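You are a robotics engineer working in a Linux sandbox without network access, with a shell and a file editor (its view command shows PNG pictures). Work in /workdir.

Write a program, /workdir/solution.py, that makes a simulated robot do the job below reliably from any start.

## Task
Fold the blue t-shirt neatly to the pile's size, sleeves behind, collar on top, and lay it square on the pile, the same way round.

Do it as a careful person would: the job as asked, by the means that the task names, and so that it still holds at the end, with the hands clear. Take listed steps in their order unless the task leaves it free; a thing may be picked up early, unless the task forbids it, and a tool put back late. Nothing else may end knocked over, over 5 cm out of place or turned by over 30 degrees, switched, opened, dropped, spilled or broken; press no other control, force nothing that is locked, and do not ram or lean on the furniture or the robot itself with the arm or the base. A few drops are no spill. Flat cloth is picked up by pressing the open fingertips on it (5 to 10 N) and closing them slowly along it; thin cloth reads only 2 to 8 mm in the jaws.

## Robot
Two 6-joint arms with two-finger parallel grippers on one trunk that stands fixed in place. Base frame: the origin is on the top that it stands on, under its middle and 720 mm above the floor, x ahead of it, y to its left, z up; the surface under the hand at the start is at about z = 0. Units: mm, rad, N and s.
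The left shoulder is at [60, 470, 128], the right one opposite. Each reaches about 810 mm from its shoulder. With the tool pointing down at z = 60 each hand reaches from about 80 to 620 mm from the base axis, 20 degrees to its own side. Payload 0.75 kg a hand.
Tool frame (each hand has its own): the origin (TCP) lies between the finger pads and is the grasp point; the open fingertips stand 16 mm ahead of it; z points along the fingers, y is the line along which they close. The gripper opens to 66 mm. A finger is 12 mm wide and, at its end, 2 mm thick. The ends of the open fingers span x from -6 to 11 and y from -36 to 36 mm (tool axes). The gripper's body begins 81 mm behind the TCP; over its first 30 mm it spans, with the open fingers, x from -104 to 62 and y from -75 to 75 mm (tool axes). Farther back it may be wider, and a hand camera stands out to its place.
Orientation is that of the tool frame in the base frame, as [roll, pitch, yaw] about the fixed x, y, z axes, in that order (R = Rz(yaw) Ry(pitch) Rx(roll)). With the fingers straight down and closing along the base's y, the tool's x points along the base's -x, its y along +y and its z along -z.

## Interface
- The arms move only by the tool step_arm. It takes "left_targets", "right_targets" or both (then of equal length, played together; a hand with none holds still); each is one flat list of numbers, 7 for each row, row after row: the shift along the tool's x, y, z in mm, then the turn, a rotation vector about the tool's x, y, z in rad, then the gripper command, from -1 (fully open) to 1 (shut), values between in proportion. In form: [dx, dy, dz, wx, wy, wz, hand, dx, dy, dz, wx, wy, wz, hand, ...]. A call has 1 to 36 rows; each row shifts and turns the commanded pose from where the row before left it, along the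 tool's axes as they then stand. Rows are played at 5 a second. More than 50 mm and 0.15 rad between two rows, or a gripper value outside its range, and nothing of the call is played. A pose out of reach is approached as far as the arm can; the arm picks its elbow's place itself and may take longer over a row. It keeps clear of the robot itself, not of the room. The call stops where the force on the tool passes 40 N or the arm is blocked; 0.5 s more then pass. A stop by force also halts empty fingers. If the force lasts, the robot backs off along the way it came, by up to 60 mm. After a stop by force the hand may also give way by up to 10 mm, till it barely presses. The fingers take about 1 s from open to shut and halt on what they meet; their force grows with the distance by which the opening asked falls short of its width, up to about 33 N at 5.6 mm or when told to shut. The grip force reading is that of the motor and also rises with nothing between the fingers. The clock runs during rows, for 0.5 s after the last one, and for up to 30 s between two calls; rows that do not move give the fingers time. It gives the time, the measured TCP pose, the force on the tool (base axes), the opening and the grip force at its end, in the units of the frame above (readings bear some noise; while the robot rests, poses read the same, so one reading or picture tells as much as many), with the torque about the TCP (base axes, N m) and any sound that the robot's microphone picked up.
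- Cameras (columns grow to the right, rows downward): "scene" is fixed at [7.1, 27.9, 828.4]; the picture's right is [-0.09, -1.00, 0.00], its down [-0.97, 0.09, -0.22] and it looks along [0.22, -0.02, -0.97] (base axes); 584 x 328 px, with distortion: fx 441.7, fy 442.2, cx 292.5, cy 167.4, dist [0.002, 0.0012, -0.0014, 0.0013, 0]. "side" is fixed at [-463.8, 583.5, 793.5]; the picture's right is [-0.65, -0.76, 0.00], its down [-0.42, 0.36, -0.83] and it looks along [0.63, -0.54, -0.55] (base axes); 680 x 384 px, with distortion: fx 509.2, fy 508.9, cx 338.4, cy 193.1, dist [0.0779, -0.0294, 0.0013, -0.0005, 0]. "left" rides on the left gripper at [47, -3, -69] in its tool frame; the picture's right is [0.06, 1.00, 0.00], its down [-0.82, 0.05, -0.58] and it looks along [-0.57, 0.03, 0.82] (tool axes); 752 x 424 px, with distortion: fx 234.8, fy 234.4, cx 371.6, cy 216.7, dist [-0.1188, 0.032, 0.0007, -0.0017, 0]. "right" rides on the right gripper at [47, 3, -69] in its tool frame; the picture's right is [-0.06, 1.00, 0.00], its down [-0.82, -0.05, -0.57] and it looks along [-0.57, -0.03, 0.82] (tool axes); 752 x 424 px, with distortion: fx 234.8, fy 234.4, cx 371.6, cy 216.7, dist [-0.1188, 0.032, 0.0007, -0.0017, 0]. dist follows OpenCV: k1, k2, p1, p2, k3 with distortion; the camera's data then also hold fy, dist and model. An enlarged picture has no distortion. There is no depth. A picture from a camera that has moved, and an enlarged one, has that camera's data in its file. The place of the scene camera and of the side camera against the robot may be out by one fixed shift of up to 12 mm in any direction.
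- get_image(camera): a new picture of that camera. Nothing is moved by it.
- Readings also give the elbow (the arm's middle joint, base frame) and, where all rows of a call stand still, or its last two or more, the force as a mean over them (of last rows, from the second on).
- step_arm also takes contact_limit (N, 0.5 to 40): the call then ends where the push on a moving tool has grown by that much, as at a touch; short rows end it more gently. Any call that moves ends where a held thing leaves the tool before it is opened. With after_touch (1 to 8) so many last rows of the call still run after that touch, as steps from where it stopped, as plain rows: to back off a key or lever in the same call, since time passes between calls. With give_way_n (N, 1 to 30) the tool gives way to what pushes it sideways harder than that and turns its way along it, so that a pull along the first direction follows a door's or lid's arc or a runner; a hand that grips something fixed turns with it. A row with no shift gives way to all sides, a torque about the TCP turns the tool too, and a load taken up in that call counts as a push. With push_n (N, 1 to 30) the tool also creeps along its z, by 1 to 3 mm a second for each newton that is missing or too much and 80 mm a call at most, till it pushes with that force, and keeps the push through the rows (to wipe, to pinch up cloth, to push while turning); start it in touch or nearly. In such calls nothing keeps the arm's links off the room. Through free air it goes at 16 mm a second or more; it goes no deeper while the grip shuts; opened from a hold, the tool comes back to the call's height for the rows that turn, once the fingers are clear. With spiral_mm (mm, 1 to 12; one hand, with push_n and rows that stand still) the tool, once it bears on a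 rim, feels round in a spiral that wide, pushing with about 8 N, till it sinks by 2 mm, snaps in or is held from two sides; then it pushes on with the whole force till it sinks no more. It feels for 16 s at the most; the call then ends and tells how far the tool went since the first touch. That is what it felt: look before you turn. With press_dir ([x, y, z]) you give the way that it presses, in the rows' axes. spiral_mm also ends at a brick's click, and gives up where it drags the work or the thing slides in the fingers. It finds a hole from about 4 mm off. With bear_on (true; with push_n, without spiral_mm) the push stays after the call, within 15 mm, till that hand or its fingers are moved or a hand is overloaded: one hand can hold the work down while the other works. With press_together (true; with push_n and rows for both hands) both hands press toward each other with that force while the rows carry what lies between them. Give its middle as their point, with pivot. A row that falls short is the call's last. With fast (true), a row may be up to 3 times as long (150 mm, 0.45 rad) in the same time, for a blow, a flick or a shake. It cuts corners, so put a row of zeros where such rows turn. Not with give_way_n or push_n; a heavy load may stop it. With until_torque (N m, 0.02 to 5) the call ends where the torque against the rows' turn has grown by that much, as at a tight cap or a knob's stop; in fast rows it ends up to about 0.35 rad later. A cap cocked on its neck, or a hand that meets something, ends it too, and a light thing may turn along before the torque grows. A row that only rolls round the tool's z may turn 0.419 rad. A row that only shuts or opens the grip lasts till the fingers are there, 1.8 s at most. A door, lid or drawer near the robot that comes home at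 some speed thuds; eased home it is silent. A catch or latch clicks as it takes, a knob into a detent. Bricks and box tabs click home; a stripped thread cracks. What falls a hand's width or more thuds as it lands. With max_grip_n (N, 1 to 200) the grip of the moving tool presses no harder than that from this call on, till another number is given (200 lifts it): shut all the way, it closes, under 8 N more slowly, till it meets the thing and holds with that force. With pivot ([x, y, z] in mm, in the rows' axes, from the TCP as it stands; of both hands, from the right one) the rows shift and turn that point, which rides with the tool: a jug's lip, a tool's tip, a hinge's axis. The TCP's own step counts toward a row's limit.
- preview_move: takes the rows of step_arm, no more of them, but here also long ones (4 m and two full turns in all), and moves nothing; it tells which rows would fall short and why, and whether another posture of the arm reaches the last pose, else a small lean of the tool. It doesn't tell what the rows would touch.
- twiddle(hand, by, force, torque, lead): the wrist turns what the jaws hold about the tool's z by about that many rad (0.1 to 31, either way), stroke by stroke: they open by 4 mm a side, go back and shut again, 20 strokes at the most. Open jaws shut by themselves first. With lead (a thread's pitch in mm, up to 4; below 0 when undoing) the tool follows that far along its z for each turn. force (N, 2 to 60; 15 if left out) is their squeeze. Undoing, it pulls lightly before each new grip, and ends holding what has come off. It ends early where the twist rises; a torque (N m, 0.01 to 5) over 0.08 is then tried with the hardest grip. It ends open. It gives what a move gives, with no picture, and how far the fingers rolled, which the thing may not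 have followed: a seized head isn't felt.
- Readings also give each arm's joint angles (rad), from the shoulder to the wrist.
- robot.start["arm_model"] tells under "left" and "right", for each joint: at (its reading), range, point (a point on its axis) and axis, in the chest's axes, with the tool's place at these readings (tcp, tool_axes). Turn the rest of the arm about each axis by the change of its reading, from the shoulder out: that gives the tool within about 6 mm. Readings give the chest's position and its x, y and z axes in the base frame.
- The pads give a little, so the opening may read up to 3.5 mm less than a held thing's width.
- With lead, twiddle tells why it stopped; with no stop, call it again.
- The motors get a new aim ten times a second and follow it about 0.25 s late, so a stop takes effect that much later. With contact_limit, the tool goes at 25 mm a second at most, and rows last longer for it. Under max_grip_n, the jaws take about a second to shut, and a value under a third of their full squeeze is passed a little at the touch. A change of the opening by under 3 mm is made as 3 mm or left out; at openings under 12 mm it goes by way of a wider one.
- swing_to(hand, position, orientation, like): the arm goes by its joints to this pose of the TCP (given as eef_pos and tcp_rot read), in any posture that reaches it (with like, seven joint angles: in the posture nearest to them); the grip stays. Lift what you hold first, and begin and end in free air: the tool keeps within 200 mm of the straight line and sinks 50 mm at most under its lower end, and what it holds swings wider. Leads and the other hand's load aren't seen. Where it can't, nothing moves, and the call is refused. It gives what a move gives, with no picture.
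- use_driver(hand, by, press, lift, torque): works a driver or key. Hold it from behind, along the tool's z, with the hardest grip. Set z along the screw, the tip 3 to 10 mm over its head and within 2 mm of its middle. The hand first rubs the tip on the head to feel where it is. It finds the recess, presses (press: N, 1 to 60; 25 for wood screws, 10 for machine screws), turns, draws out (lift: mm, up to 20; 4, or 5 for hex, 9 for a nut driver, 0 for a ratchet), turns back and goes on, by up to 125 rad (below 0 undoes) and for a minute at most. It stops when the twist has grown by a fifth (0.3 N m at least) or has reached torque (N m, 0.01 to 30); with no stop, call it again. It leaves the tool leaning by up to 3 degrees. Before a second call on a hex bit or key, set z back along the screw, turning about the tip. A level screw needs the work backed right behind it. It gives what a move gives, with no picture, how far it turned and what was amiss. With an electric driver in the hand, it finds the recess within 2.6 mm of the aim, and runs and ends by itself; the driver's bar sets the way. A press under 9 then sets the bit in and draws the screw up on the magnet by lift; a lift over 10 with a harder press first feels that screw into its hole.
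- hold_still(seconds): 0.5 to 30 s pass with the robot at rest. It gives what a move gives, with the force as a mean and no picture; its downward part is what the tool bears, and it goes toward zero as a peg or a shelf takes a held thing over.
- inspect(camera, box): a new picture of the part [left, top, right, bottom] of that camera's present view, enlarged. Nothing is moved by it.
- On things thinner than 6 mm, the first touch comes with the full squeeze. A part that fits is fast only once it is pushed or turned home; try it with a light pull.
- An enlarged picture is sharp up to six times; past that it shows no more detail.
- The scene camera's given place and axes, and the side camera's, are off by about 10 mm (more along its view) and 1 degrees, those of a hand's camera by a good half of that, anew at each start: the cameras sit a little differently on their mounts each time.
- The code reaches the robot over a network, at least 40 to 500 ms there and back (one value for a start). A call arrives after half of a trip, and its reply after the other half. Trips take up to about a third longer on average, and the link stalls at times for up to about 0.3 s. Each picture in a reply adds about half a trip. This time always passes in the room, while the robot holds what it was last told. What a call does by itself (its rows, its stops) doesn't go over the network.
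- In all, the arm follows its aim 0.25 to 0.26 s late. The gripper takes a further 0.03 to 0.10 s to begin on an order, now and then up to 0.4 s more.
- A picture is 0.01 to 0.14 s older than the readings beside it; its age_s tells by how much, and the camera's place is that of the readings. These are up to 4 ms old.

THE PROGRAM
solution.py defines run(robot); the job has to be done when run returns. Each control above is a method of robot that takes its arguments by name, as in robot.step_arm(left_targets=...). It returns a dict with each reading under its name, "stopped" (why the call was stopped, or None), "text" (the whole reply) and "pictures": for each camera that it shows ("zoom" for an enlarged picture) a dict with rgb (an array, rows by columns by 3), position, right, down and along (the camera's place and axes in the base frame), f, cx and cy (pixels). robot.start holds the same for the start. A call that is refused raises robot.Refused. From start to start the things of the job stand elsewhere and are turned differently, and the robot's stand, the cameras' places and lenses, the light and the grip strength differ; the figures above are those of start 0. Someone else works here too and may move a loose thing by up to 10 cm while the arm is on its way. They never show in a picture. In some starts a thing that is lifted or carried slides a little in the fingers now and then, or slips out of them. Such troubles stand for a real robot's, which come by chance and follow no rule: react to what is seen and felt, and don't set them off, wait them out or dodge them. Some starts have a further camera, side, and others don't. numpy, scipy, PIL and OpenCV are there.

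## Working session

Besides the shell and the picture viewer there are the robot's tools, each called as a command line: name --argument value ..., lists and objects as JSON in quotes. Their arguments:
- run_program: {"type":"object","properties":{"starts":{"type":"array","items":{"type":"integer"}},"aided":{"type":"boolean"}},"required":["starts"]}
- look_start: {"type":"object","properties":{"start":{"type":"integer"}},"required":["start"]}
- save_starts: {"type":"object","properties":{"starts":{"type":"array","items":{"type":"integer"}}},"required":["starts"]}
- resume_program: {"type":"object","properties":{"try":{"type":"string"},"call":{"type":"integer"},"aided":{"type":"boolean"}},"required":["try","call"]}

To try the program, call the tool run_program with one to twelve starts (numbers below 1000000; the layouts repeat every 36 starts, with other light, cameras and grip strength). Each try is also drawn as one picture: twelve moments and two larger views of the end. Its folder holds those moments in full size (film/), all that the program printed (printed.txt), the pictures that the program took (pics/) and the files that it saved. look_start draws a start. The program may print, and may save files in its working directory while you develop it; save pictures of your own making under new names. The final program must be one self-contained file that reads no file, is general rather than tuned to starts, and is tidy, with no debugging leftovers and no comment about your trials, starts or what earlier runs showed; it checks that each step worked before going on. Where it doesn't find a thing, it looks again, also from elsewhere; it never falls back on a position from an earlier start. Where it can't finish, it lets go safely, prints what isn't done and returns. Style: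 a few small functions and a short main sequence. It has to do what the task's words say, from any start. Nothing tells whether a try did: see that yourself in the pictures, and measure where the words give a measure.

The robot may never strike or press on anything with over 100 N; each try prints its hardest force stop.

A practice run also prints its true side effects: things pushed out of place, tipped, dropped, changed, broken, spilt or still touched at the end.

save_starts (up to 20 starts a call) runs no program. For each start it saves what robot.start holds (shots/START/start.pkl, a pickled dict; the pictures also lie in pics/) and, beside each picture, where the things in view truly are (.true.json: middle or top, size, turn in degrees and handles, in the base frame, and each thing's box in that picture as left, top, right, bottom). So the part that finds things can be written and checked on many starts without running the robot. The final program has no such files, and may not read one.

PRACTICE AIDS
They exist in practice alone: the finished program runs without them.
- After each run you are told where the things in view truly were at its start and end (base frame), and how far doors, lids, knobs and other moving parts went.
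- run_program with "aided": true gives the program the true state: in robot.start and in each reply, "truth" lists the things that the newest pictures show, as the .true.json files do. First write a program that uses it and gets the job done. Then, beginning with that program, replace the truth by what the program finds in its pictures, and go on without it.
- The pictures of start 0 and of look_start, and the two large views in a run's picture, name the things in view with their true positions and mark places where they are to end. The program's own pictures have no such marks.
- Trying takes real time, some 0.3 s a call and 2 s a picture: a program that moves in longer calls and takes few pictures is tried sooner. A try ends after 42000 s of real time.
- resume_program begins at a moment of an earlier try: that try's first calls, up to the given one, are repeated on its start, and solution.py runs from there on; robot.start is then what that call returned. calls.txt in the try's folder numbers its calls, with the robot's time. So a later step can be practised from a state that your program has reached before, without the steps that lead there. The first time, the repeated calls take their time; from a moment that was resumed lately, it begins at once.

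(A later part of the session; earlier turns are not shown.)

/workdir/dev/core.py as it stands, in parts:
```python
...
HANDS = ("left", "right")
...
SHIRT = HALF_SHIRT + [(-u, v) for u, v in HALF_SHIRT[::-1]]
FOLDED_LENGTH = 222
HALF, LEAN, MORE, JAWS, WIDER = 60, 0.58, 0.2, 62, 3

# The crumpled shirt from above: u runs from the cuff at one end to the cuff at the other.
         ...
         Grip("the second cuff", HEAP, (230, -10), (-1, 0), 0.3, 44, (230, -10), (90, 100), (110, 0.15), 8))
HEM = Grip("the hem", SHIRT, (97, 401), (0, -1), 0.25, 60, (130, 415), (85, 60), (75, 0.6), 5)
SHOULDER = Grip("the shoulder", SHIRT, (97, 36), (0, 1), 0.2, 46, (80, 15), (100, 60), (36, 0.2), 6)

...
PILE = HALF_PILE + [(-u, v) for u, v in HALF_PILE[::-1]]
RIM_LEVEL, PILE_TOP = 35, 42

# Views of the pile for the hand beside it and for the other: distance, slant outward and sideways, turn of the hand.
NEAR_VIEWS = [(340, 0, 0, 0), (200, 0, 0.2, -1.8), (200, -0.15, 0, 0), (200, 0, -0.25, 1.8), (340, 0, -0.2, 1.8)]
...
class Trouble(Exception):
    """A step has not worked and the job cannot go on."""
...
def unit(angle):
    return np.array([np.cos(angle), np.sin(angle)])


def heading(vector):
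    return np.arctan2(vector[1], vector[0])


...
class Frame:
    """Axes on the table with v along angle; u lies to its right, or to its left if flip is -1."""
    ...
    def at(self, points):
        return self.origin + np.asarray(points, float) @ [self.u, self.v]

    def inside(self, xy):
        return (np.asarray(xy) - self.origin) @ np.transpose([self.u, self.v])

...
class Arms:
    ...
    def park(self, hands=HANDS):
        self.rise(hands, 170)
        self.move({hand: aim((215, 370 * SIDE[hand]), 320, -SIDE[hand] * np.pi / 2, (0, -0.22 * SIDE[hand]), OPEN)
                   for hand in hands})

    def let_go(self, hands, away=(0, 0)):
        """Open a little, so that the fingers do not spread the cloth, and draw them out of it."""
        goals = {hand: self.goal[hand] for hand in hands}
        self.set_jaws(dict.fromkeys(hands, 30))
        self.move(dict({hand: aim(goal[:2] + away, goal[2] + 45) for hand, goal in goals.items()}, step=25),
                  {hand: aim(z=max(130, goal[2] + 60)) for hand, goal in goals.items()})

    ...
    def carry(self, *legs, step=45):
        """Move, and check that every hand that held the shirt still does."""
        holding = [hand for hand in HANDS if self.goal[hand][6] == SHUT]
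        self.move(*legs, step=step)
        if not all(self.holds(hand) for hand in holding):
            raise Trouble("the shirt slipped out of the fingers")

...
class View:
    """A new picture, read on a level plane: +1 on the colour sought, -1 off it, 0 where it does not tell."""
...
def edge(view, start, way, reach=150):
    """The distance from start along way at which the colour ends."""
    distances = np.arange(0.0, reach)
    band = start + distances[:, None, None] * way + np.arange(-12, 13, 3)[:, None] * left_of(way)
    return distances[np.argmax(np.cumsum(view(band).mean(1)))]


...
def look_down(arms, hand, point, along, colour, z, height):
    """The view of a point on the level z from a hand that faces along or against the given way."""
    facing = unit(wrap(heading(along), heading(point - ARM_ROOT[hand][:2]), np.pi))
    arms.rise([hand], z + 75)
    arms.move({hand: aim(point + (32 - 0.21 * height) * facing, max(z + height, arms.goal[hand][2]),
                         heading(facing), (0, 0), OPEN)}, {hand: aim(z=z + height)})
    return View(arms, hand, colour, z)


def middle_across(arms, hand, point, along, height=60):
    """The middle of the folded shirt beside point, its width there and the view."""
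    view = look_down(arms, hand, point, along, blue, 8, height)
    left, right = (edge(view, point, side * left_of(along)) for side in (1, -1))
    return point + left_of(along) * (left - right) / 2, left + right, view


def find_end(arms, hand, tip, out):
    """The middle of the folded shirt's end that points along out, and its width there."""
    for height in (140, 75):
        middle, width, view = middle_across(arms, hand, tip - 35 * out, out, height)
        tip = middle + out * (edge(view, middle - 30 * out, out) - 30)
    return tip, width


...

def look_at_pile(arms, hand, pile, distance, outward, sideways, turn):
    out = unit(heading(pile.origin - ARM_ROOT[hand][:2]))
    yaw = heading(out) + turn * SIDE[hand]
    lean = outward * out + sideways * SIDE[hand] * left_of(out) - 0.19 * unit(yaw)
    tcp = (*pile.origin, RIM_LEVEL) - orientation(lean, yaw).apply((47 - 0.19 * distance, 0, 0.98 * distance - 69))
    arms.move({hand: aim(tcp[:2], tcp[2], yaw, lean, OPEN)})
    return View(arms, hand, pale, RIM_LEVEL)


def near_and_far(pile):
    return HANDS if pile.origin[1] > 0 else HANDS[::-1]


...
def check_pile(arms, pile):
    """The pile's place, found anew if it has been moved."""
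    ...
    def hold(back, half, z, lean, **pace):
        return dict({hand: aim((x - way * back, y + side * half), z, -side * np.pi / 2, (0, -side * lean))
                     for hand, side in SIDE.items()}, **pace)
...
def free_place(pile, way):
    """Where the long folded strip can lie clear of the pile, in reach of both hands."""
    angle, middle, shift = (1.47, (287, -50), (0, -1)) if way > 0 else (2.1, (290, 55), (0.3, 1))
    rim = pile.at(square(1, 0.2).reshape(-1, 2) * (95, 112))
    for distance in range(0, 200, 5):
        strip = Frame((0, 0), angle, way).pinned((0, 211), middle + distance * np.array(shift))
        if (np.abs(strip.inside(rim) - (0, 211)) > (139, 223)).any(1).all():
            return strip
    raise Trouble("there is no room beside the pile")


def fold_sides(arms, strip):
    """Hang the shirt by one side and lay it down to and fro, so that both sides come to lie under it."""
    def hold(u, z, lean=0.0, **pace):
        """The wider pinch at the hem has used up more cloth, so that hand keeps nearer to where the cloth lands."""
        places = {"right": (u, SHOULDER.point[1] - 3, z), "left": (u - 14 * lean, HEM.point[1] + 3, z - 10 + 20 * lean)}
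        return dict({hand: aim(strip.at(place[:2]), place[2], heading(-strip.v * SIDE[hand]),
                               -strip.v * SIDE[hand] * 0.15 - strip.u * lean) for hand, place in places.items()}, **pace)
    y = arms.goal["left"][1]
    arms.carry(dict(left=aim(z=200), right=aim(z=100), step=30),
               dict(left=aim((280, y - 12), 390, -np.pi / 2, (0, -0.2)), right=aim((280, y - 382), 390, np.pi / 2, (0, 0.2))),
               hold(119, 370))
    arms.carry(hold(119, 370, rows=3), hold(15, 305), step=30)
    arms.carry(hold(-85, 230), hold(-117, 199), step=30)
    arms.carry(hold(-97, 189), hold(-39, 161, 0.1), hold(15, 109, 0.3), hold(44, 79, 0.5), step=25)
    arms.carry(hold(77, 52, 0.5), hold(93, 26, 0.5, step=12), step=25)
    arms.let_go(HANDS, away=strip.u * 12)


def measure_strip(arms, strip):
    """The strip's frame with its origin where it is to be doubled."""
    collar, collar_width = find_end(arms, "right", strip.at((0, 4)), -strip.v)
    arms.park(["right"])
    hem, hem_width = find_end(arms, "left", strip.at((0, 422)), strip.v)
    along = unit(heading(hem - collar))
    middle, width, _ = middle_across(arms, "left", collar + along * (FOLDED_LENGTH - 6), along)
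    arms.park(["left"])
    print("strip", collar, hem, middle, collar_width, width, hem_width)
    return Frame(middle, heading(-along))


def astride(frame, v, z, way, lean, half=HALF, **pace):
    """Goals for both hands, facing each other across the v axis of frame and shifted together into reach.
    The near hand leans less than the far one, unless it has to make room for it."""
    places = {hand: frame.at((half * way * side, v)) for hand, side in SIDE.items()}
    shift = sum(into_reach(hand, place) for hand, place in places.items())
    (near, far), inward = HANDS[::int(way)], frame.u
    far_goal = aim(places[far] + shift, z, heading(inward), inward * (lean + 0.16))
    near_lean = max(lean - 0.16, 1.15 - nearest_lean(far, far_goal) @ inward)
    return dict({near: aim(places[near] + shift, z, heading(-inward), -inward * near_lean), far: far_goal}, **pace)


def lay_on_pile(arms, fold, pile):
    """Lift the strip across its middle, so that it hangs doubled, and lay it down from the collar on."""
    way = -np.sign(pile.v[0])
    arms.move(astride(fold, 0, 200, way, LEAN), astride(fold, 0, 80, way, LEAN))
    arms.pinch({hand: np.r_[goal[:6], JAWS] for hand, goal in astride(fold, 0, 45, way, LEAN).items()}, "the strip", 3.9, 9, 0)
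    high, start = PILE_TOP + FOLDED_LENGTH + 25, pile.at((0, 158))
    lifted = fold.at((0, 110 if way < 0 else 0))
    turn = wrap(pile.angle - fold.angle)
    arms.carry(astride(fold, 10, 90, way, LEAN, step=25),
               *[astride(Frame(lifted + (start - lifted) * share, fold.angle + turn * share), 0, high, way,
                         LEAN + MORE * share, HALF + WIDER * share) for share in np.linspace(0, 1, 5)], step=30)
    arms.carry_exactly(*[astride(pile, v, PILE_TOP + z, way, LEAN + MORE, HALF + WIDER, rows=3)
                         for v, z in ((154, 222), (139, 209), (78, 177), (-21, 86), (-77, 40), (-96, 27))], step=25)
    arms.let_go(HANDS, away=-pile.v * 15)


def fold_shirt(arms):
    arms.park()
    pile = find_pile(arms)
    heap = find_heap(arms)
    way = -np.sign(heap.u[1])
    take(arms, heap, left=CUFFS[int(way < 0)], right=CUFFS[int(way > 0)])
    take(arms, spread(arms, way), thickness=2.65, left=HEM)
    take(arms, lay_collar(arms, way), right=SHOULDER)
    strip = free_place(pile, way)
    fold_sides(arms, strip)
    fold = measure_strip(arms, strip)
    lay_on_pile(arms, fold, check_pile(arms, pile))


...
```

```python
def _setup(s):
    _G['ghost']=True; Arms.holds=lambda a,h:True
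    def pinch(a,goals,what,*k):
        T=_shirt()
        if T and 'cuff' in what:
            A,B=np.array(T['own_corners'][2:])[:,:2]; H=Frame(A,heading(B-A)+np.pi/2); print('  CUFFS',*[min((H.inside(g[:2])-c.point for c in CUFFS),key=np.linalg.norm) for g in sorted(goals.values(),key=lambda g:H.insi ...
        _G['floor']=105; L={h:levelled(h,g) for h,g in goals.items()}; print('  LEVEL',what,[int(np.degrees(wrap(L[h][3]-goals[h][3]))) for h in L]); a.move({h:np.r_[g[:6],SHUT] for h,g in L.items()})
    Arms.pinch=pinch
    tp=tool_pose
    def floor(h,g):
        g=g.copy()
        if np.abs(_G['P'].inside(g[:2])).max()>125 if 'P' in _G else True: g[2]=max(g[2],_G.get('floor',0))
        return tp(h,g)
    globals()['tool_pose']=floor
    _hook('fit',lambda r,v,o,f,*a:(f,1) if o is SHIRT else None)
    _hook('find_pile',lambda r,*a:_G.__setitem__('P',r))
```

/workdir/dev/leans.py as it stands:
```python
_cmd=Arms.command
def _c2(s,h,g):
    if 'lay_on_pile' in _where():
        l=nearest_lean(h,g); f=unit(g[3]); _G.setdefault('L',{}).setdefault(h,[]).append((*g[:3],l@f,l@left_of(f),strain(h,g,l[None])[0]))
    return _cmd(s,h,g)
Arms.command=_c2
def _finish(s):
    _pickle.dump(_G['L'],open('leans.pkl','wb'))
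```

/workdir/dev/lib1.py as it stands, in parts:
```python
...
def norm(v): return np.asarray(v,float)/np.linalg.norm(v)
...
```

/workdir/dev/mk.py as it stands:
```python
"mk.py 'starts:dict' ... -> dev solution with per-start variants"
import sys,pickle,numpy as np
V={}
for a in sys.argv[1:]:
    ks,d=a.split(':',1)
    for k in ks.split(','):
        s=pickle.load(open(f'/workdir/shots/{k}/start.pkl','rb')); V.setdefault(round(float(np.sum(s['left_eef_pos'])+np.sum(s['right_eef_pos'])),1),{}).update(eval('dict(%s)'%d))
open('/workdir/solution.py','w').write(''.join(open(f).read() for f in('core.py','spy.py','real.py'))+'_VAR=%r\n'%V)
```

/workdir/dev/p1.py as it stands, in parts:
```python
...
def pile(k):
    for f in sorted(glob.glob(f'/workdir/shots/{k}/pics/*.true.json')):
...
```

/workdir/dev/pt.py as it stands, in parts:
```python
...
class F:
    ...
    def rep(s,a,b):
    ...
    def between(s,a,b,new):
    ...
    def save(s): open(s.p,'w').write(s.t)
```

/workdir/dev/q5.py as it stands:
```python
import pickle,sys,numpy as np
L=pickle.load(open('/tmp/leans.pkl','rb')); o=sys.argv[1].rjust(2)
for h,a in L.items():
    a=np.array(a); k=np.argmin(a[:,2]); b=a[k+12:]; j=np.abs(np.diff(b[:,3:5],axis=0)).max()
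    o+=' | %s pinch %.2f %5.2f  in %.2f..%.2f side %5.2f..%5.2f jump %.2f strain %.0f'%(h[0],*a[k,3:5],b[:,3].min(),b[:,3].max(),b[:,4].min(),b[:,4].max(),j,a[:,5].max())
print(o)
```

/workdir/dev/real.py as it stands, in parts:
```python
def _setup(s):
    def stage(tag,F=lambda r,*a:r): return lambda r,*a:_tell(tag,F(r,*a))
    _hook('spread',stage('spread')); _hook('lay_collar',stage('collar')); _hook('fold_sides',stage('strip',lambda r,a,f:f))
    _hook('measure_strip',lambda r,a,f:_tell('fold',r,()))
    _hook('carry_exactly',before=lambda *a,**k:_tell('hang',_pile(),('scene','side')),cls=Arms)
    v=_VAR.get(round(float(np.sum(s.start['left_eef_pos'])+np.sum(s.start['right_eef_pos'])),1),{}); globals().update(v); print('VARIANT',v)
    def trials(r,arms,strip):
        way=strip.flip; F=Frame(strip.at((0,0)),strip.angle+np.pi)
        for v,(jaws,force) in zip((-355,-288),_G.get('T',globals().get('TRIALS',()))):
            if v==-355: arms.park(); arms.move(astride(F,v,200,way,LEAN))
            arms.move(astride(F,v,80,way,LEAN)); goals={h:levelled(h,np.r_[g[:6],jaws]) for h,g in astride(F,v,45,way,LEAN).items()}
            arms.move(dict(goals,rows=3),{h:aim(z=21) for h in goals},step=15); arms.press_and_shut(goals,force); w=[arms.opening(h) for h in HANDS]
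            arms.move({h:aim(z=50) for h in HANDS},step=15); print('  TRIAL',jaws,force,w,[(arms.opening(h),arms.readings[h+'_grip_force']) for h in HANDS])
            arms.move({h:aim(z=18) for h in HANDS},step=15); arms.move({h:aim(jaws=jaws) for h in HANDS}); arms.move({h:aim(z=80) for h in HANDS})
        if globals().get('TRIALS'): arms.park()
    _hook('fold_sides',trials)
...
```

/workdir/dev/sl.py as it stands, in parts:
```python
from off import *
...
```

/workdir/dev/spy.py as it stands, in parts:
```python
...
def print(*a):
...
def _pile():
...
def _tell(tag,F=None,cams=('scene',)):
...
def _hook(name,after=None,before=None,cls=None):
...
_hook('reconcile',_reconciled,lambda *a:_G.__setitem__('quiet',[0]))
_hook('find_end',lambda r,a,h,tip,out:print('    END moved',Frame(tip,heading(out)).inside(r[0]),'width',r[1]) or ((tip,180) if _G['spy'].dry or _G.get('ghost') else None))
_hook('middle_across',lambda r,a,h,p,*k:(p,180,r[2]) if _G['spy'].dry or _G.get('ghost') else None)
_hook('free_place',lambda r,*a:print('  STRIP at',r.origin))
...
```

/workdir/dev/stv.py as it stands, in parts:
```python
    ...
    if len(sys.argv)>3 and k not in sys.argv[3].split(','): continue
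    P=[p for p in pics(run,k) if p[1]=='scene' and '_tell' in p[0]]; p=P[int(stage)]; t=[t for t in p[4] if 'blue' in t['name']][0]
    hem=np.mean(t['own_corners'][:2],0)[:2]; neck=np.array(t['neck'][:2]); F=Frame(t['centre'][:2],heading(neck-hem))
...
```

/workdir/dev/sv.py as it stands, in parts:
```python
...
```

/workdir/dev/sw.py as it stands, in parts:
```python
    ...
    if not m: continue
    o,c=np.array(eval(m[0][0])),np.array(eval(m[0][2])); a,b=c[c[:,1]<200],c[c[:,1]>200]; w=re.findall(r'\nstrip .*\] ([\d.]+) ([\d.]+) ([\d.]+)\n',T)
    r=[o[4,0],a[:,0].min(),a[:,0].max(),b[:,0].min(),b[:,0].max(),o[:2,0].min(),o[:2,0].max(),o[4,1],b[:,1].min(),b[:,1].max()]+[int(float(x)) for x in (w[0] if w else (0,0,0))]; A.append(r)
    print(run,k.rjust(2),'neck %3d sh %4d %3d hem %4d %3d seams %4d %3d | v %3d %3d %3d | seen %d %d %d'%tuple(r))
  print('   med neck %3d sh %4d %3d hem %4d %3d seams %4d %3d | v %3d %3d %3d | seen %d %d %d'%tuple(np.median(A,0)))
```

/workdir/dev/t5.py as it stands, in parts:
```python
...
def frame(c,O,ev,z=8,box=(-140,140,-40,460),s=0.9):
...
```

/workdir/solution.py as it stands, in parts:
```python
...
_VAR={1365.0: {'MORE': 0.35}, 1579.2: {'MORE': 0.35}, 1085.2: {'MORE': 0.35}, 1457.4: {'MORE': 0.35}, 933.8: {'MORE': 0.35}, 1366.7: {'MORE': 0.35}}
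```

```bash
cd /workdir/dev; python3 - <<'E'
from pt import F
f=F('core.py')
f.rep("HALF, LEAN, MORE, JAWS, WIDER = 60, 0.58, 0.2, 62, 3\n","HALF, LEAN, MORE, JAWS, WIDER, SKEW = 55, 0.59, 0.2, 62, 3, 0.3\nSLEEVE = ((-58, 152, 0.1), (0, 126, 0.3), (40, 95, 0.5))\n")
f.rep('(97, 401)','(92, 401)'); f.rep('(97, 36)','(92, 35)')
f.rep("(287, -50)","(287, -85)")
f.between("               hold(119, 370))\n","    arms.let_go(HANDS, away=strip.u * 12)","""               hold(119, 365))
    arms.carry(hold(119, 365, rows=3), hold(15, 300), step=30)
    arms.carry(hold(-85, 222), hold(-113, 189), step=30)
    arms.carry(hold(-93, 179), *[hold(*how) for how in SLEEVE], step=25)
    arms.carry(hold(73, 54, 0.5), hold(88, 26, 0.5, step=12), step=25)
""")
f.between("def measure_strip","def astride",'''def measure_strip(arms, strip):
    """The strip's frame with its origin where it is to be doubled."""
    collar = find_end(arms, "right", strip.at((0, 4)), -strip.v)
    arms.park(["right"])
    hem = find_end(arms, "left", strip.at((0, 422)), strip.v)
    if abs(np.linalg.norm(hem - collar) - 422) > 70:
        raise Trouble("the shirt does not lie flat with its sides folded")
    along = unit(heading(hem - collar))
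    expected = collar + along * (FOLDED_LENGTH - 6)
    middle, width, _ = middle_across(arms, "left", expected, along)
    arms.park(["left"])
    return Frame(middle if abs(width - STRIP_WIDTH) < 30 else expected, heading(-along))


''')
f.rep("FOLDED_LENGTH = 222\n","STRIP_WIDTH, FOLDED_LENGTH = 182, 222\n")
f.rep('''that points along out, and its width there."""
    for height in (140, 75):
        middle, width, view = middle_across(arms, hand, tip - 35 * out, out, height)
        tip = middle + out * (edge(view, middle - 30 * out, out) - 30)
    return tip, width
''','''that points along out."""
    for height in (140, 75):
        middle, _, view = middle_across(arms, hand, tip - 35 * out, out, height)
        tip = middle + out * (edge(view, middle - 30 * out, out) - 30)
    return tip
''')
f.rep("frame.at((half * way * side, v))","frame.at((half * way * side - 5, v))")
f.rep("inward * (lean + 0.16))","inward * (lean + SKEW))"); f.rep("max(lean - 0.16, 1.15 - nearest","max(lean - SKEW, 2 * LEAN - nearest")
f.rep("def astride(frame, v, z, way, lean, half=HALF, **pace):","def astride(frame, v, z, way, lean, half=0, **pace):")
f.rep("    places = {hand: frame.at((half * way","    half = half or HALF\n    places = {hand: frame.at((half * way")
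f.rep("def look_at_pile(arms, hand, pile, distance, outward, sideways, turn):","def look_at_pile(arms, hand, pile, distance, outward, sideways, turn, colour=pale, z=RIM_LEVEL):")
f.rep("    return View(arms, hand, pale, RIM_LEVEL)\n\n\ndef near_and_far","    return View(arms, hand, colour, z)\n\n\ndef near_and_far")
f.rep('''def fold_shirt(arms):''','''def check_result(arms, pile):
    """Look at the folded shirt from above and compare its edges with the pile's."""
    arms.park()
    view = look_at_pile(arms, near_and_far(pile)[0], pile, *NEAR_VIEWS[0], blue, PILE_TOP + 15)
    sides = [[edge(view, pile.at((0, v)), side * pile.u) - PILE_SIZE[0] / 2 for side in (-1, 1)] for v in (-70, 0, 60)]
    ends = [edge(view, pile.origin, side * pile.v) - PILE_SIZE[1] / 2 for side in (-1, 1)]
    gaps = np.vstack([sides, ends])
    print("gaps", gaps.tolist())
    if max(np.abs(gaps).max(), np.abs(gaps.sum(1)).max()) > 25:
        raise Trouble("the shirt does not lie within 25 mm of the pile's size and edges")


def fold_shirt(arms):''')
f.rep("    lay_on_pile(arms, fold, check_pile(arms, pile))\n","    pile = check_pile(arms, pile)\n    lay_on_pile(arms, fold, pile)\n    check_result(arms, pile)\n")
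f.rep("RIM_LEVEL, PILE_TOP = 35, 42\n","PILE_SIZE, RIM_LEVEL, PILE_TOP = (189, 224), 35, 42\n")
f.rep("((154, 222), (139, 209), (78, 177), (-21, 86), (-77, 40), (-96, 27))","((156, 222), (141, 209), (80, 177), (-19, 86), (-75, 40), (-94, 27))")
f.save()
f=F('spy.py')
f.rep("""Frame(tip,heading(out)).inside(r[0]),'width',r[1]) or ((tip,180) if _G['spy'].dry or _G.get('ghost') else None))""","""Frame(tip,heading(out)).inside(r)) or (tip if _G['spy'].dry or _G.get('ghost') else None))""")
f.rep("lambda r,a,h,p,*k:(p,180,r[2]) if","lambda r,a,h,p,*k:print('    WIDTH',r[1]) or (p,180,r[2]) if")
f.save()
f=F('spy.py'); f.rep("lambda r,a,h,p,*k:print('    WIDTH',r[1]) or (p,180,r[2]) if _G['spy'].dry or _G.get('ghost') else None)","lambda r,a,h,p,*k:print('    WIDTH',r[1]) or ((p,180,r[2]) if _G['spy'].dry or _G.get('ghost') else None))"); f.save()
open('real.py','w').write('''def _setup(s):
    def stage(tag,F=lambda r,*a:r): return lambda r,*a:_tell(tag,F(r,*a))
    _hook('spread',stage('spread')); _hook('lay_collar',stage('collar'))
    _hook('fold_sides',lambda r,a,f:_tell('strip',_G.pop('strip')),lambda a,f:_G.__setitem__('strip',f))
    _hook('carry',lambda r,*a,**k:_tell('lay',_G['strip'],('scene','side')) if 'strip' in _G and LAYPICS else None,cls=Arms)
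    _hook('measure_strip',lambda r,a,f:_tell('fold',r,()))
    _hook('carry_exactly',before=lambda *a,**k:_tell('hang',_pile(),('scene','side')),cls=Arms)
    v=_VAR.get(round(float(np.sum(s.start['left_eef_pos'])+np.sum(s.start['right_eef_pos'])),1),{}); globals().update(v); print('VARIANT',v)
def _finish(s):
    a=_G['arms']; P=_pile(); print('FINISH'); _tell('end',P,('scene','side'))
    n,f=near_and_far(P); look_at_pile(a,n,P,340,0,0,0); _tell('end',P,()); a.park([n]); look_at_pile(a,f,P,260,.9,0,0); a.park([f])
LAYPICS=True
''')
f=F('sw.py'); f.rep("""w=re.findall(r'\\nstrip .*\\] ([\\d.]+) ([\\d.]+) ([\\d.]+)\\n',T)""","""w=re.findall(r'WIDTH ([\\d.]+)',T); w=[(w[1],w[4],w[3])] if len(w)>4 else re.findall(r'\\nstrip .*\\] ([\\d.]+) ([\\d.]+) ([\\d.]+)\\n',T)"""); f.save()
f=F('stv.py'); f.rep("and '_tell' in p[0]]","and '_tell' in p[0] and 'fold_sides' not in p[0]]"); f.save()
E
cat dry.sh; cat fake.py | head -30; grep -n "strip" sl.py
```

```text
for k in "$@"; do python3 fake.py $k 2>/dev/null; echo $k $(grep -E "STRIP|CRASH|Not done" /tmp/log.txt) $(grep LEVEL /tmp/log.txt | grep -o "\[.*") $(grep WARN /tmp/log.txt | tr ' ' '\n' | grep -E "$PAT"); done
"dry run of solution.py against a kinematic stand-in (syntax and reach only)"
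import sys,pickle,json,glob,os,numpy as np
from scipy.spatial.transform import Rotation as Rot
class Fake:
    fake=True
    class Refused(Exception): pass
    def __init__(s,k):
        s.start=pickle.load(open(f'/workdir/shots/{k}/start.pkl','rb'))
        s.start['truth']=[t for f in glob.glob(f'/workdir/shots/{k}/pics/*scene.true.json') for t in json.load(open(f))['things']]
        s.r={k:v for k,v in s.start.items() if k!='pictures'}; s.r['stopped']=None; s.r['text']='chest axes'; s.r['clock']=0.
    def step_arm(s,**a):
        for h in('left','right'):
            rows=np.reshape(a.get(h+'_targets',[]),(-1,7)); p=np.array(s.r[h+'_eef_pos'],float); R=Rot.from_euler('xyz',s.r[h+'_tcp_rot'])
            big=3 if a.get('fast') else 1; assert len(rows)<=36
            for r in rows:
                assert np.linalg.norm(r[:3])<=50*big and np.linalg.norm(r[3:6])<=0.15*big and abs(r[6])<=1,r
                p=p+R.apply(r[:3]); R=R*Rot.from_rotvec(r[3:6]); s.r[h+'_gripper_width']=max(3,33*(1-r[6])); s.r[h+'_grip_force']=25*(r[6]==1)
            s.r[h+'_eef_pos']=list(p); s.r[h+'_tcp_rot']=list(R.as_euler('xyz'))
            if len(rows): n=len(rows)
        s.r['clock']=round(s.r['clock']+n*0.2+0.5,1); return dict(s.r)
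    def preview_move(s,**a): return dict(text='',stopped=None)
    def hold_still(s,seconds): return dict(s.r)
    def get_image(s,camera): return dict(s.r,pictures={camera:s.start['pictures'][camera]})
    def inspect(s,camera,box): return dict(s.r,pictures={'zoom':s.start['pictures'][camera]})
os.chdir('/tmp'); ns={}; exec(compile(open('/workdir/solution.py').read(),'solution.py','exec'),ns); ns['run'](Fake(int(sys.argv[1])))
12:    c=np.array(eval(re.findall(r'TRUTH end .* corners (.*)',T)[0])); top=c[c[:,1]>0]; w=[float(x) for x in re.findall(r'\nstrip .*\] ([\d.]+) ([\d.]+) ([\d.]+)\n',T)[0]]
14:    print(run,k.rjust(2),'w',min(ws),'d0 %.0f'%d0,'more',np.round([D(e)-d0 for e in M[1:]]).astype(int),'dz',np.round(dz).astype(int),'strip',int(w[0]),int(w[1]),'sh',np.ptp(top[:,0]))
```

```bash
cd /workdir/dev; python3 - <<'E'
from pt import F
f=F('sl.py'); f.rep("""w=[float(x) for x in re.findall(r'\\nstrip .*\\] ([\\d.]+) ([\\d.]+) ([\\d.]+)\\n',T)[0]]""","""w=[float(x) for x in re.findall(r'WIDTH ([\\d.]+)',T)[1::3]]"""); f.save()
E
cat core.py spy.py ghost.py leans.py > ../solution.py; for k in 5 20 33 4 26 29 9 31 23 12 1; do python3 fake.py $k 2>&1 | tail -3; python3 q5.py $k; echo "    " $(grep -E "STRIP|CRASH|Not done" /tmp/log.txt) $(grep LEVEL /tmp/log.txt | tail -1) $(grep WARN /tmp/log.txt | tr ' ' '\n' | grep -E "lay_on|fold_s|measure"); done
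```

```text
solution.py:423: RuntimeWarning: invalid value encountered in cast
  cv2.fillPoly(self.clear, [np.int32(tip + finger * (side, 1))], 0)
 5 | l pinch 0.38 -0.00  in 0.20..0.67 side -0.34.. 0.01 jump 0.13 strain 0 | r pinch 0.89  0.00  in 0.78..1.09 side -0.23.. 0.54 jump 0.24 strain 0
     STRIP at [ 265.8 -364.9] Not done: the shirt does not lie within 25 mm of the pile's size and edges LEVEL the strip [-22, 0] lay_on_pile/hands:-14 lay_on_pile/poler:-20 lay_on_pile/basel:-41
solution.py:423: RuntimeWarning: invalid value encountered in cast
  cv2.fillPoly(self.clear, [np.int32(tip + finger * (side, 1))], 0)
20 | l pinch 0.29 -0.00  in 0.34..0.49 side -0.01.. 0.01 jump 0.02 strain 0 | r pinch 0.89  0.00  in 0.94..1.24 side -0.40.. 0.00 jump 0.08 strain 0
     STRIP at [ 265.8 -294.9] Not done: the shirt does not lie within 25 mm of the pile's size and edges LEVEL the strip [0, 0] lay_on_pile/basel:-37
solution.py:423: RuntimeWarning: invalid value encountered in cast
  cv2.fillPoly(self.clear, [np.int32(tip + finger * (side, 1))], 0)
33 | l pinch 0.29 -0.00  in 0.34..0.53 side -0.03.. 0.03 jump 0.04 strain 0 | r pinch 0.89  0.00  in 0.63..1.09 side -0.06.. 0.94 jump 0.26 strain 0
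     STRIP at [ 265.8 -294.9] Not done: the shirt does not lie within 25 mm of the pile's size and edges LEVEL the strip [0, 0] lay_on_pile/poler:-38 lay_on_pile/basel:-37 lay_on_pile.let_go.set_jaws/poler:-30 lay_on_pile.let_go/poler:-32
solution.py:423: RuntimeWarning: invalid value encountered in cast
  cv2.fillPoly(self.clear, [np.int32(tip + finger * (side, 1))], 0)
 4 | l pinch 0.29 -0.00  in 0.34..0.49 side -0.00.. 0.01 jump 0.02 strain 0 | r pinch 0.89  0.00  in 0.92..1.09 side -0.00.. 0.00 jump 0.02 strain 0
     STRIP at [ 265.8 -329.9] Not done: the shirt does not lie within 25 mm of the pile's size and edges LEVEL the strip [0, 0] lay_on_pile/poler:-24
solution.py:423: RuntimeWarning: invalid value encountered in cast
  cv2.fillPoly(self.clear, [np.int32(tip + finger * (side, 1))], 0)
26 | l pinch 0.36  0.00  in 0.34..0.58 side -0.22.. 0.00 jump 0.10 strain 0 | r pinch 0.89  0.00  in 0.83..1.09 side -0.16.. 0.00 jump 0.08 strain 0
     STRIP at [ 265.8 -359.9] Not done: the shirt does not lie within 25 mm of the pile's size and edges LEVEL the strip [-20, 0]
solution.py:423: RuntimeWarning: invalid value encountered in cast
  cv2.fillPoly(self.clear, [np.int32(tip + finger * (side, 1))], 0)
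29 | l pinch 0.29 -0.00  in 0.34..0.49 side -0.00.. 0.00 jump 0.02 strain 0 | r pinch 0.89  0.00  in 0.93..1.23 side -0.70.. 0.00 jump 0.18 strain 0
     STRIP at [ 265.8 -294.9] Not done: the shirt does not lie within 25 mm of the pile's size and edges LEVEL the strip [0, 0] lay_on_pile/basel:-15
solution.py:423: RuntimeWarning: invalid value encountered in cast
  cv2.fillPoly(self.clear, [np.int32(tip + finger * (side, 1))], 0)
 9 | l pinch 0.33 -0.00  in 0.34..0.54 side -0.17.. 0.00 jump 0.11 strain 0 | r pinch 0.89  0.00  in 0.87..1.09 side -0.11.. 0.04 jump 0.10 strain 0
     STRIP at [ 265.8 -354.9] Not done: the shirt does not lie within 25 mm of the pile's size and edges LEVEL the strip [-19, 0] lay_on_pile/poler:-38
solution.py:423: RuntimeWarning: invalid value encountered in cast
  cv2.fillPoly(self.clear, [np.int32(tip + finger * (side, 1))], 0)
31 | l pinch 0.29  0.00  in 0.34..0.49 side -0.00.. 0.00 jump 0.02 strain 0 | r pinch 0.89  0.00  in 0.92..1.09 side -0.01.. 0.00 jump 0.02 strain 0
     STRIP at [ 265.8 -314.9] Not done: the shirt does not lie within 25 mm of the pile's size and edges LEVEL the strip [0, 0] lay_on_pile/poler:-19
solution.py:423: RuntimeWarning: invalid value encountered in cast
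  cv2.fillPoly(self.clear, [np.int32(tip + finger * (side, 1))], 0)
23 | l pinch 0.89 -0.00  in 0.58..1.10 side -0.41.. 0.37 jump 0.19 strain 0 | r pinch 0.29 -0.00  in 0.32..0.56 side -0.00.. 0.00 jump 0.02 strain 0
     STRIP at [ 396.5 -127.1] Not done: the shirt does not lie within 25 mm of the pile's size and edges LEVEL the strip [0, 0] lay_on_pile/polel:-58 lay_on_pile.let_go.set_jaws/polel:-39 lay_on_pile.let_go/polel:-37
solution.py:423: RuntimeWarning: invalid value encountered in cast
  cv2.fillPoly(self.clear, [np.int32(tip + finger * (side, 1))], 0)
12 | l pinch 0.89 -0.00  in 0.99..1.25 side -0.00.. 0.40 jump 0.12 strain 0 | r pinch 0.29  0.00  in 0.32..0.49 side -0.00.. 0.00 jump 0.02 strain 0
     STRIP at [407. -92.1] Not done: the shirt does not lie within 25 mm of the pile's size and edges LEVEL the strip [0, 0] lay_on_pile/polel:-24 lay_on_pile.let_go.set_jaws/polel:-24 lay_on_pile.let_go/polel:-30
solution.py:423: RuntimeWarning: invalid value encountered in cast
  cv2.fillPoly(self.clear, [np.int32(tip + finger * (side, 1))], 0)
 1 | l pinch 0.89 -0.00  in 0.95..1.09 side -0.03.. 0.23 jump 0.08 strain 0 | r pinch 0.29  0.00  in 0.31..0.49 side -0.00.. 0.00 jump 0.02 strain 0
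     STRIP at [416. -62.1] Not done: the shirt does not lie within 25 mm of the pile's size and edges LEVEL the strip [0, 0] lay_on_pile.let_go/baser:-12
```

```bash
cd /workdir/dev; python3 mk.py '23,2,5,29:SLEEVE=((-39,153,.1),(13,106,.3),(41,78,.5))' '12,2,13,26,29,9:HALF=49,LEAN=.63,SKEW=.27'; tail -1 ../solution.py | cut -c1-300; python3 -c "compile(open('../solution.py').read(),'s','exec')"; cp core.py core_v6.py
```

```text
_VAR={1579.2: {'SLEEVE': ((-39, 153, 0.1), (13, 106, 0.3), (41, 78, 0.5))}, 1252.8: {'SLEEVE': ((-39, 153, 0.1), (13, 106, 0.3), (41, 78, 0.5)), 'HALF': 49, 'LEAN': 0.63, 'SKEW': 0.27}, 1457.4: {'SLEEVE': ((-39, 153, 0.1), (13, 106, 0.3), (41, 78, 0.5))}, 933.8: {'SLEEVE': ((-39, 153, 0.1), (13, 106
```

run_program --starts '[7,12,23,25,2,13,20,33,5,26,29,9]' --aided true

```text
start 7: the program ran to its end; ended at 211 s after 139 calls; force stops 0; side effects: none; picture: runs/027_start7/film.png
truly, at the start (base frame, mm): blue t-shirt middle [247.0, 34.0, 25.0], its own corners (two of the hem, then the upper outer ends) [[206.0, 35.0, 2.0], [260.0, 2.0, 39.0], [302.0, -60.0, 18.0], [164.0, 117.0, 1.0]], the middle of its top edge [377.0, 22.0, 5.0], 22% lying open; folded t-shirt middle [250.0, -294.0, 31.0], turned -67.0 degrees; folded t-shirt middle [258.0, -287.0, 10.0], turned -69.0 degrees
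truly, at the end (base frame, mm): blue t-shirt middle [236.0, -303.0, 58.0], its own corners (two of the hem, then the upper outer ends) [[317.0, -232.0, 46.0], [317.0, -303.0, 57.0], [276.0, -249.0, 61.0], [285.0, -294.0, 54.0]], the middle of its top edge [341.0, -264.0, 43.0], 26% lying open; folded t-shirt middle [250.0, -294.0, 31.0], turned -67.0 degrees; folded t-shirt middle [258.0, -287.0, 10.0], turned -69.0 degrees

start 12: the program ran to its end; ended at 209 s after 139 calls; force stops 0; side effects: none; picture: runs/027_start12/film.png
truly, at the start (base frame, mm): blue t-shirt middle [253.0, 76.0, 25.0], its own corners (two of the hem, then the upper outer ends) [[213.0, 73.0, 2.0], [270.0, 45.0, 39.0], [318.0, -13.0, 18.0], [164.0, 151.0, 1.0]], the middle of its top edge [385.0, 76.0, 5.0], 23% lying open; folded t-shirt middle [144.0, -208.0, 31.0], turned -112.0 degrees; folded t-shirt middle [153.0, -204.0, 10.0], turned -115.0 degrees
truly, at the end (base frame, mm): blue t-shirt middle [127.0, -207.0, 58.0], its own corners (two of the hem, then the upper outer ends) [[207.0, -201.0, 53.0], [194.0, -284.0, 55.0], [189.0, -226.0, 76.0], [167.0, -232.0, 57.0]], the middle of its top edge [229.0, -253.0, 49.0], 28% lying open; folded t-shirt middle [144.0, -208.0, 31.0], turned -112.0 degrees; folded t-shirt middle [153.0, -204.0, 10.0], turned -115.0 degrees

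start 23: the program ran to its end; ended at 215 s after 142 calls; force stops 0; side effects: none; picture: runs/027_start23/film.png
truly, at the start (base frame, mm): blue t-shirt middle [205.0, 48.0, 25.0], its own corners (two of the hem, then the upper outer ends) [[167.0, 62.0, 2.0], [208.0, 14.0, 39.0], [229.0, -58.0, 18.0], [152.0, 152.0, 1.0]], the middle of its top edge [326.0, -3.0, 5.0], 22% lying open; folded t-shirt middle [72.0, -210.0, 31.0], turned -106.0 degrees; folded t-shirt middle [81.0, -210.0, 10.0], turned -109.0 degrees
truly, at the end (base frame, mm): blue t-shirt middle [58.0, -205.0, 54.0], its own corners (two of the hem, then the upper outer ends) [[159.0, -184.0, 49.0], [127.0, -291.0, 46.0], [117.0, -183.0, 60.0], [114.0, -231.0, 46.0]], the middle of its top edge [166.0, -244.0, 43.0], 30% lying open; folded t-shirt middle [72.0, -210.0, 31.0], turned -106.0 degrees; folded t-shirt middle [81.0, -210.0, 10.0], turned -109.0 degrees

start 25: the program ran to its end; ended at 196 s after 139 calls; force stops 0; side effects: none; picture: runs/027_start25/film.png
truly, at the start (base frame, mm): blue t-shirt middle [175.0, 124.0, 25.0], its own corners (two of the hem, then the upper outer ends) [[142.0, 148.0, 2.0], [167.0, 90.0, 39.0], [165.0, 15.0, 18.0], [155.0, 239.0, 1.0]], the middle of its top edge [274.0, 39.0, 5.0], 23% lying open; folded t-shirt middle [175.0, -244.0, 31.0], turned -56.0 degrees; folded t-shirt middle [180.0, -239.0, 10.0], turned -58.0 degrees
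truly, at the end (base frame, mm): blue t-shirt middle [163.0, -254.0, 56.0], its own corners (two of the hem, then the upper outer ends) [[214.0, -164.0, 46.0], [251.0, -233.0, 55.0], [184.0, -193.0, 68.0], [205.0, -216.0, 58.0]], the middle of its top edge [257.0, -192.0, 43.0], 28% lying open; folded t-shirt middle [175.0, -244.0, 31.0], turned -56.0 degrees; folded t-shirt middle [180.0, -239.0, 10.0], turned -58.0 degrees

start 2: the program ran to its end; ended at 257 s after 139 calls; force stops 0; side effects: none; picture: runs/027_start2/film.png
truly, at the start (base frame, mm): blue t-shirt middle [245.0, 20.0, 25.0], its own corners (two of the hem, then the upper outer ends) [[205.0, 24.0, 2.0], [257.0, -13.0, 39.0], [294.0, -79.0, 18.0], [169.0, 108.0, 1.0]], the middle of its top edge [375.0, -3.0, 5.0], 22% lying open; folded t-shirt middle [219.0, -260.0, 31.0], turned -80.0 degrees; folded t-shirt middle [230.0, -248.0, 10.0], turned -83.0 degrees
truly, at the end (base frame, mm): blue t-shirt middle [231.0, -268.0, 56.0], its own corners (two of the hem, then the upper outer ends) [[307.0, -215.0, 51.0], [327.0, -313.0, 51.0], [292.0, -239.0, 59.0], [290.0, -269.0, 48.0]], the middle of its top edge [342.0, -264.0, 33.0], 28% lying open; folded t-shirt middle [219.0, -260.0, 31.0], turned -80.0 degrees; folded t-shirt middle [230.0, -248.0, 10.0], turned -83.0 degrees

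start 13: the program ran to its end; ended at 202 s after 143 calls; force stops 0; side effects: none; picture: runs/027_start13/film.png
truly, at the start (base frame, mm): blue t-shirt middle [146.0, 108.0, 25.0], its own corners (two of the hem, then the upper outer ends) [[107.0, 117.0, 2.0], [154.0, 74.0, 39.0], [183.0, 5.0, 18.0], [80.0, 205.0, 1.0]], the middle of its top edge [272.0, 72.0, 5.0], 23% lying open; folded t-shirt middle [201.0, -182.0, 31.0], turned -57.0 degrees; folded t-shirt middle [206.0, -177.0, 10.0], turned -60.0 degrees
truly, at the end (base frame, mm): blue t-shirt middle [193.0, -191.0, 55.0], its own corners (two of the hem, then the upper outer ends) [[250.0, -108.0, 48.0], [303.0, -199.0, 54.0], [241.0, -175.0, 58.0], [255.0, -166.0, 48.0]], the middle of its top edge [295.0, -148.0, 43.0], 29% lying open; folded t-shirt middle [200.0, -182.0, 31.0], turned -57.0 degrees; folded t-shirt middle [206.0, -177.0, 10.0], turned -60.0 degrees

start 20: the program ran to its end; ended at 214 s after 143 calls; force stops 0; side effects: none; picture: runs/027_start20/film.png
truly, at the start (base frame, mm): blue t-shirt middle [230.0, -15.0, 25.0], its own corners (two of the hem, then the upper outer ends) [[266.0, -33.0, 2.0], [231.0, 20.0, 39.0], [221.0, 94.0, 18.0], [269.0, -125.0, 1.0]], the middle of its top edge [117.0, 52.0, 5.0], 23% lying open; folded t-shirt middle [230.0, 285.0, 31.0], turned 103.0 degrees; folded t-shirt middle [220.0, 273.0, 10.0], turned 101.0 degrees
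truly, at the end (base frame, mm): blue t-shirt middle [241.0, 286.0, 56.0], its own corners (two of the hem, then the upper outer ends) [[166.0, 216.0, 44.0], [160.0, 317.0, 57.0], [191.0, 309.0, 54.0], [156.0, 277.0, 51.0]], the middle of its top edge [134.0, 254.0, 43.0], 28% lying open; folded t-shirt middle [230.0, 285.0, 31.0], turned 103.0 degrees; folded t-shirt middle [220.0, 273.0, 10.0], turned 101.0 degrees

start 33: the program ran to its end; ended at 224 s after 140 calls; force stops 0; side effects: none; picture: runs/027_start33/film.png
truly, at the start (base frame, mm): blue t-shirt middle [159.0, -124.0, 25.0], its own corners (two of the hem, then the upper outer ends) [[199.0, -128.0, 2.0], [148.0, -90.0, 38.0], [113.0, -26.0, 16.0], [234.0, -213.0, 1.0]], the middle of its top edge [30.0, -100.0, 5.0], 22% lying open
truly, at the end (base frame, mm): blue t-shirt middle [85.0, 206.0, 54.0], its own corners (two of the hem, then the upper outer ends) [[-31.0, 208.0, 55.0], [44.0, 302.0, 62.0], [44.0, 292.0, 66.0], [47.0, 258.0, 59.0]], the middle of its top edge [-31.0, 227.0, 47.0], 30% lying open; folded t-shirt middle [81.0, 218.0, 31.0], turned 62.0 degrees; folded t-shirt middle [72.0, 215.0, 10.0], turned 59.0 degrees

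start 5: the program ran to its end; ended at 219 s after 141 calls; force stops 0; side effects: none; picture: runs/027_start5/film.png
truly, at the start (base frame, mm): blue t-shirt middle [161.0, -160.0, 25.0], its own corners (two of the hem, then the upper outer ends) [[201.0, -168.0, 2.0], [153.0, -126.0, 39.0], [122.0, -58.0, 18.0], [229.0, -255.0, 1.0]], the middle of its top edge [34.0, -127.0, 5.0], 23% lying open; folded t-shirt middle [140.0, 219.0, 31.0], turned 62.0 degrees
truly, at the end (base frame, mm): blue t-shirt middle [145.0, 208.0, 54.0], its own corners (two of the hem, then the upper outer ends) [[42.0, 206.0, 58.0], [92.0, 304.0, 54.0], [93.0, 265.0, 51.0], [99.0, 246.0, 47.0]], the middle of its top edge [24.0, 234.0, 43.0], 31% lying open; folded t-shirt middle [140.0, 219.0, 31.0], turned 62.0 degrees; folded t-shirt middle [132.0, 216.0, 10.0], turned 59.0 degrees

start 26: the program ran to its end; ended at 259 s after 141 calls; force stops 0; side effects: none; picture: runs/027_start26/film.png
truly, at the start (base frame, mm): blue t-shirt middle [175.0, -92.0, 25.0], its own corners (two of the hem, then the upper outer ends) [[206.0, -119.0, 2.0], [185.0, -59.0, 39.0], [193.0, 16.0, 18.0], [186.0, -209.0, 1.0]], the middle of its top edge [82.0, 0.0, 5.0], 22% lying open; folded t-shirt middle [235.0, 181.0, 31.0], turned 83.0 degrees; folded t-shirt middle [225.0, 184.0, 10.0], turned 81.0 degrees
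truly, at the end (base frame, mm): blue t-shirt middle [236.0, 187.0, 54.0], its own corners (two of the hem, then the upper outer ends) [[128.0, 148.0, 47.0], [162.0, 293.0, 47.0], [184.0, 217.0, 61.0], [200.0, 234.0, 55.0]], the middle of its top edge [123.0, 195.0, 42.0], 29% lying open; folded t-shirt middle [235.0, 181.0, 31.0], turned 83.0 degrees; folded t-shirt middle [225.0, 184.0, 10.0], turned 81.0 degrees

start 29: the program ran to its end; ended at 209 s after 142 calls; force stops 0; side effects: none; picture: runs/027_start29/film.png
truly, at the start (base frame, mm): blue t-shirt middle [203.0, -7.0, 25.0], its own corners (two of the hem, then the upper outer ends) [[240.0, -23.0, 2.0], [202.0, 28.0, 39.0], [186.0, 101.0, 18.0], [249.0, -114.0, 1.0]], the middle of its top edge [86.0, 52.0, 5.0], 23% lying open; folded t-shirt middle [243.0, 286.0, 31.0], turned 114.0 degrees; folded t-shirt middle [235.0, 279.0, 10.0], turned 112.0 degrees
truly, at the end (base frame, mm): blue t-shirt middle [247.0, 283.0, 57.0], its own corners (two of the hem, then the upper outer ends) [[182.0, 213.0, 56.0], [149.0, 280.0, 64.0], [145.0, 331.0, 50.0], [206.0, 285.0, 62.0]], the middle of its top edge [158.0, 209.0, 43.0], 27% lying open; folded t-shirt middle [243.0, 286.0, 31.0], turned 114.0 degrees; folded t-shirt middle [235.0, 279.0, 10.0], turned 112.0 degrees

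start 9: the program ran to its end; ended at 198 s after 139 calls; force stops 0; side effects: none; picture: runs/027_start9/film.png
truly, at the start (base frame, mm): blue t-shirt middle [189.0, -71.0, 25.0], its own corners (two of the hem, then the upper outer ends) [[225.0, -91.0, 2.0], [192.0, -36.0, 39.0], [183.0, 38.0, 18.0], [225.0, -182.0, 1.0]], the middle of its top edge [79.0, -1.0, 5.0], 23% lying open; folded t-shirt middle [170.0, 185.0, 31.0], turned 89.0 degrees; folded t-shirt middle [160.0, 183.0, 10.0], turned 87.0 degrees
truly, at the end (base frame, mm): blue t-shirt middle [174.0, 185.0, 54.0], its own corners (two of the hem, then the upper outer ends) [[80.0, 134.0, 49.0], [87.0, 275.0, 57.0], [100.0, 224.0, 48.0], [137.0, 205.0, 51.0]], the middle of its top edge [59.0, 166.0, 43.0], 30% lying open; folded t-shirt middle [170.0, 185.0, 31.0], turned 89.0 degrees; folded t-shirt middle [160.0, 183.0, 10.0], turned 87.0 degrees
```

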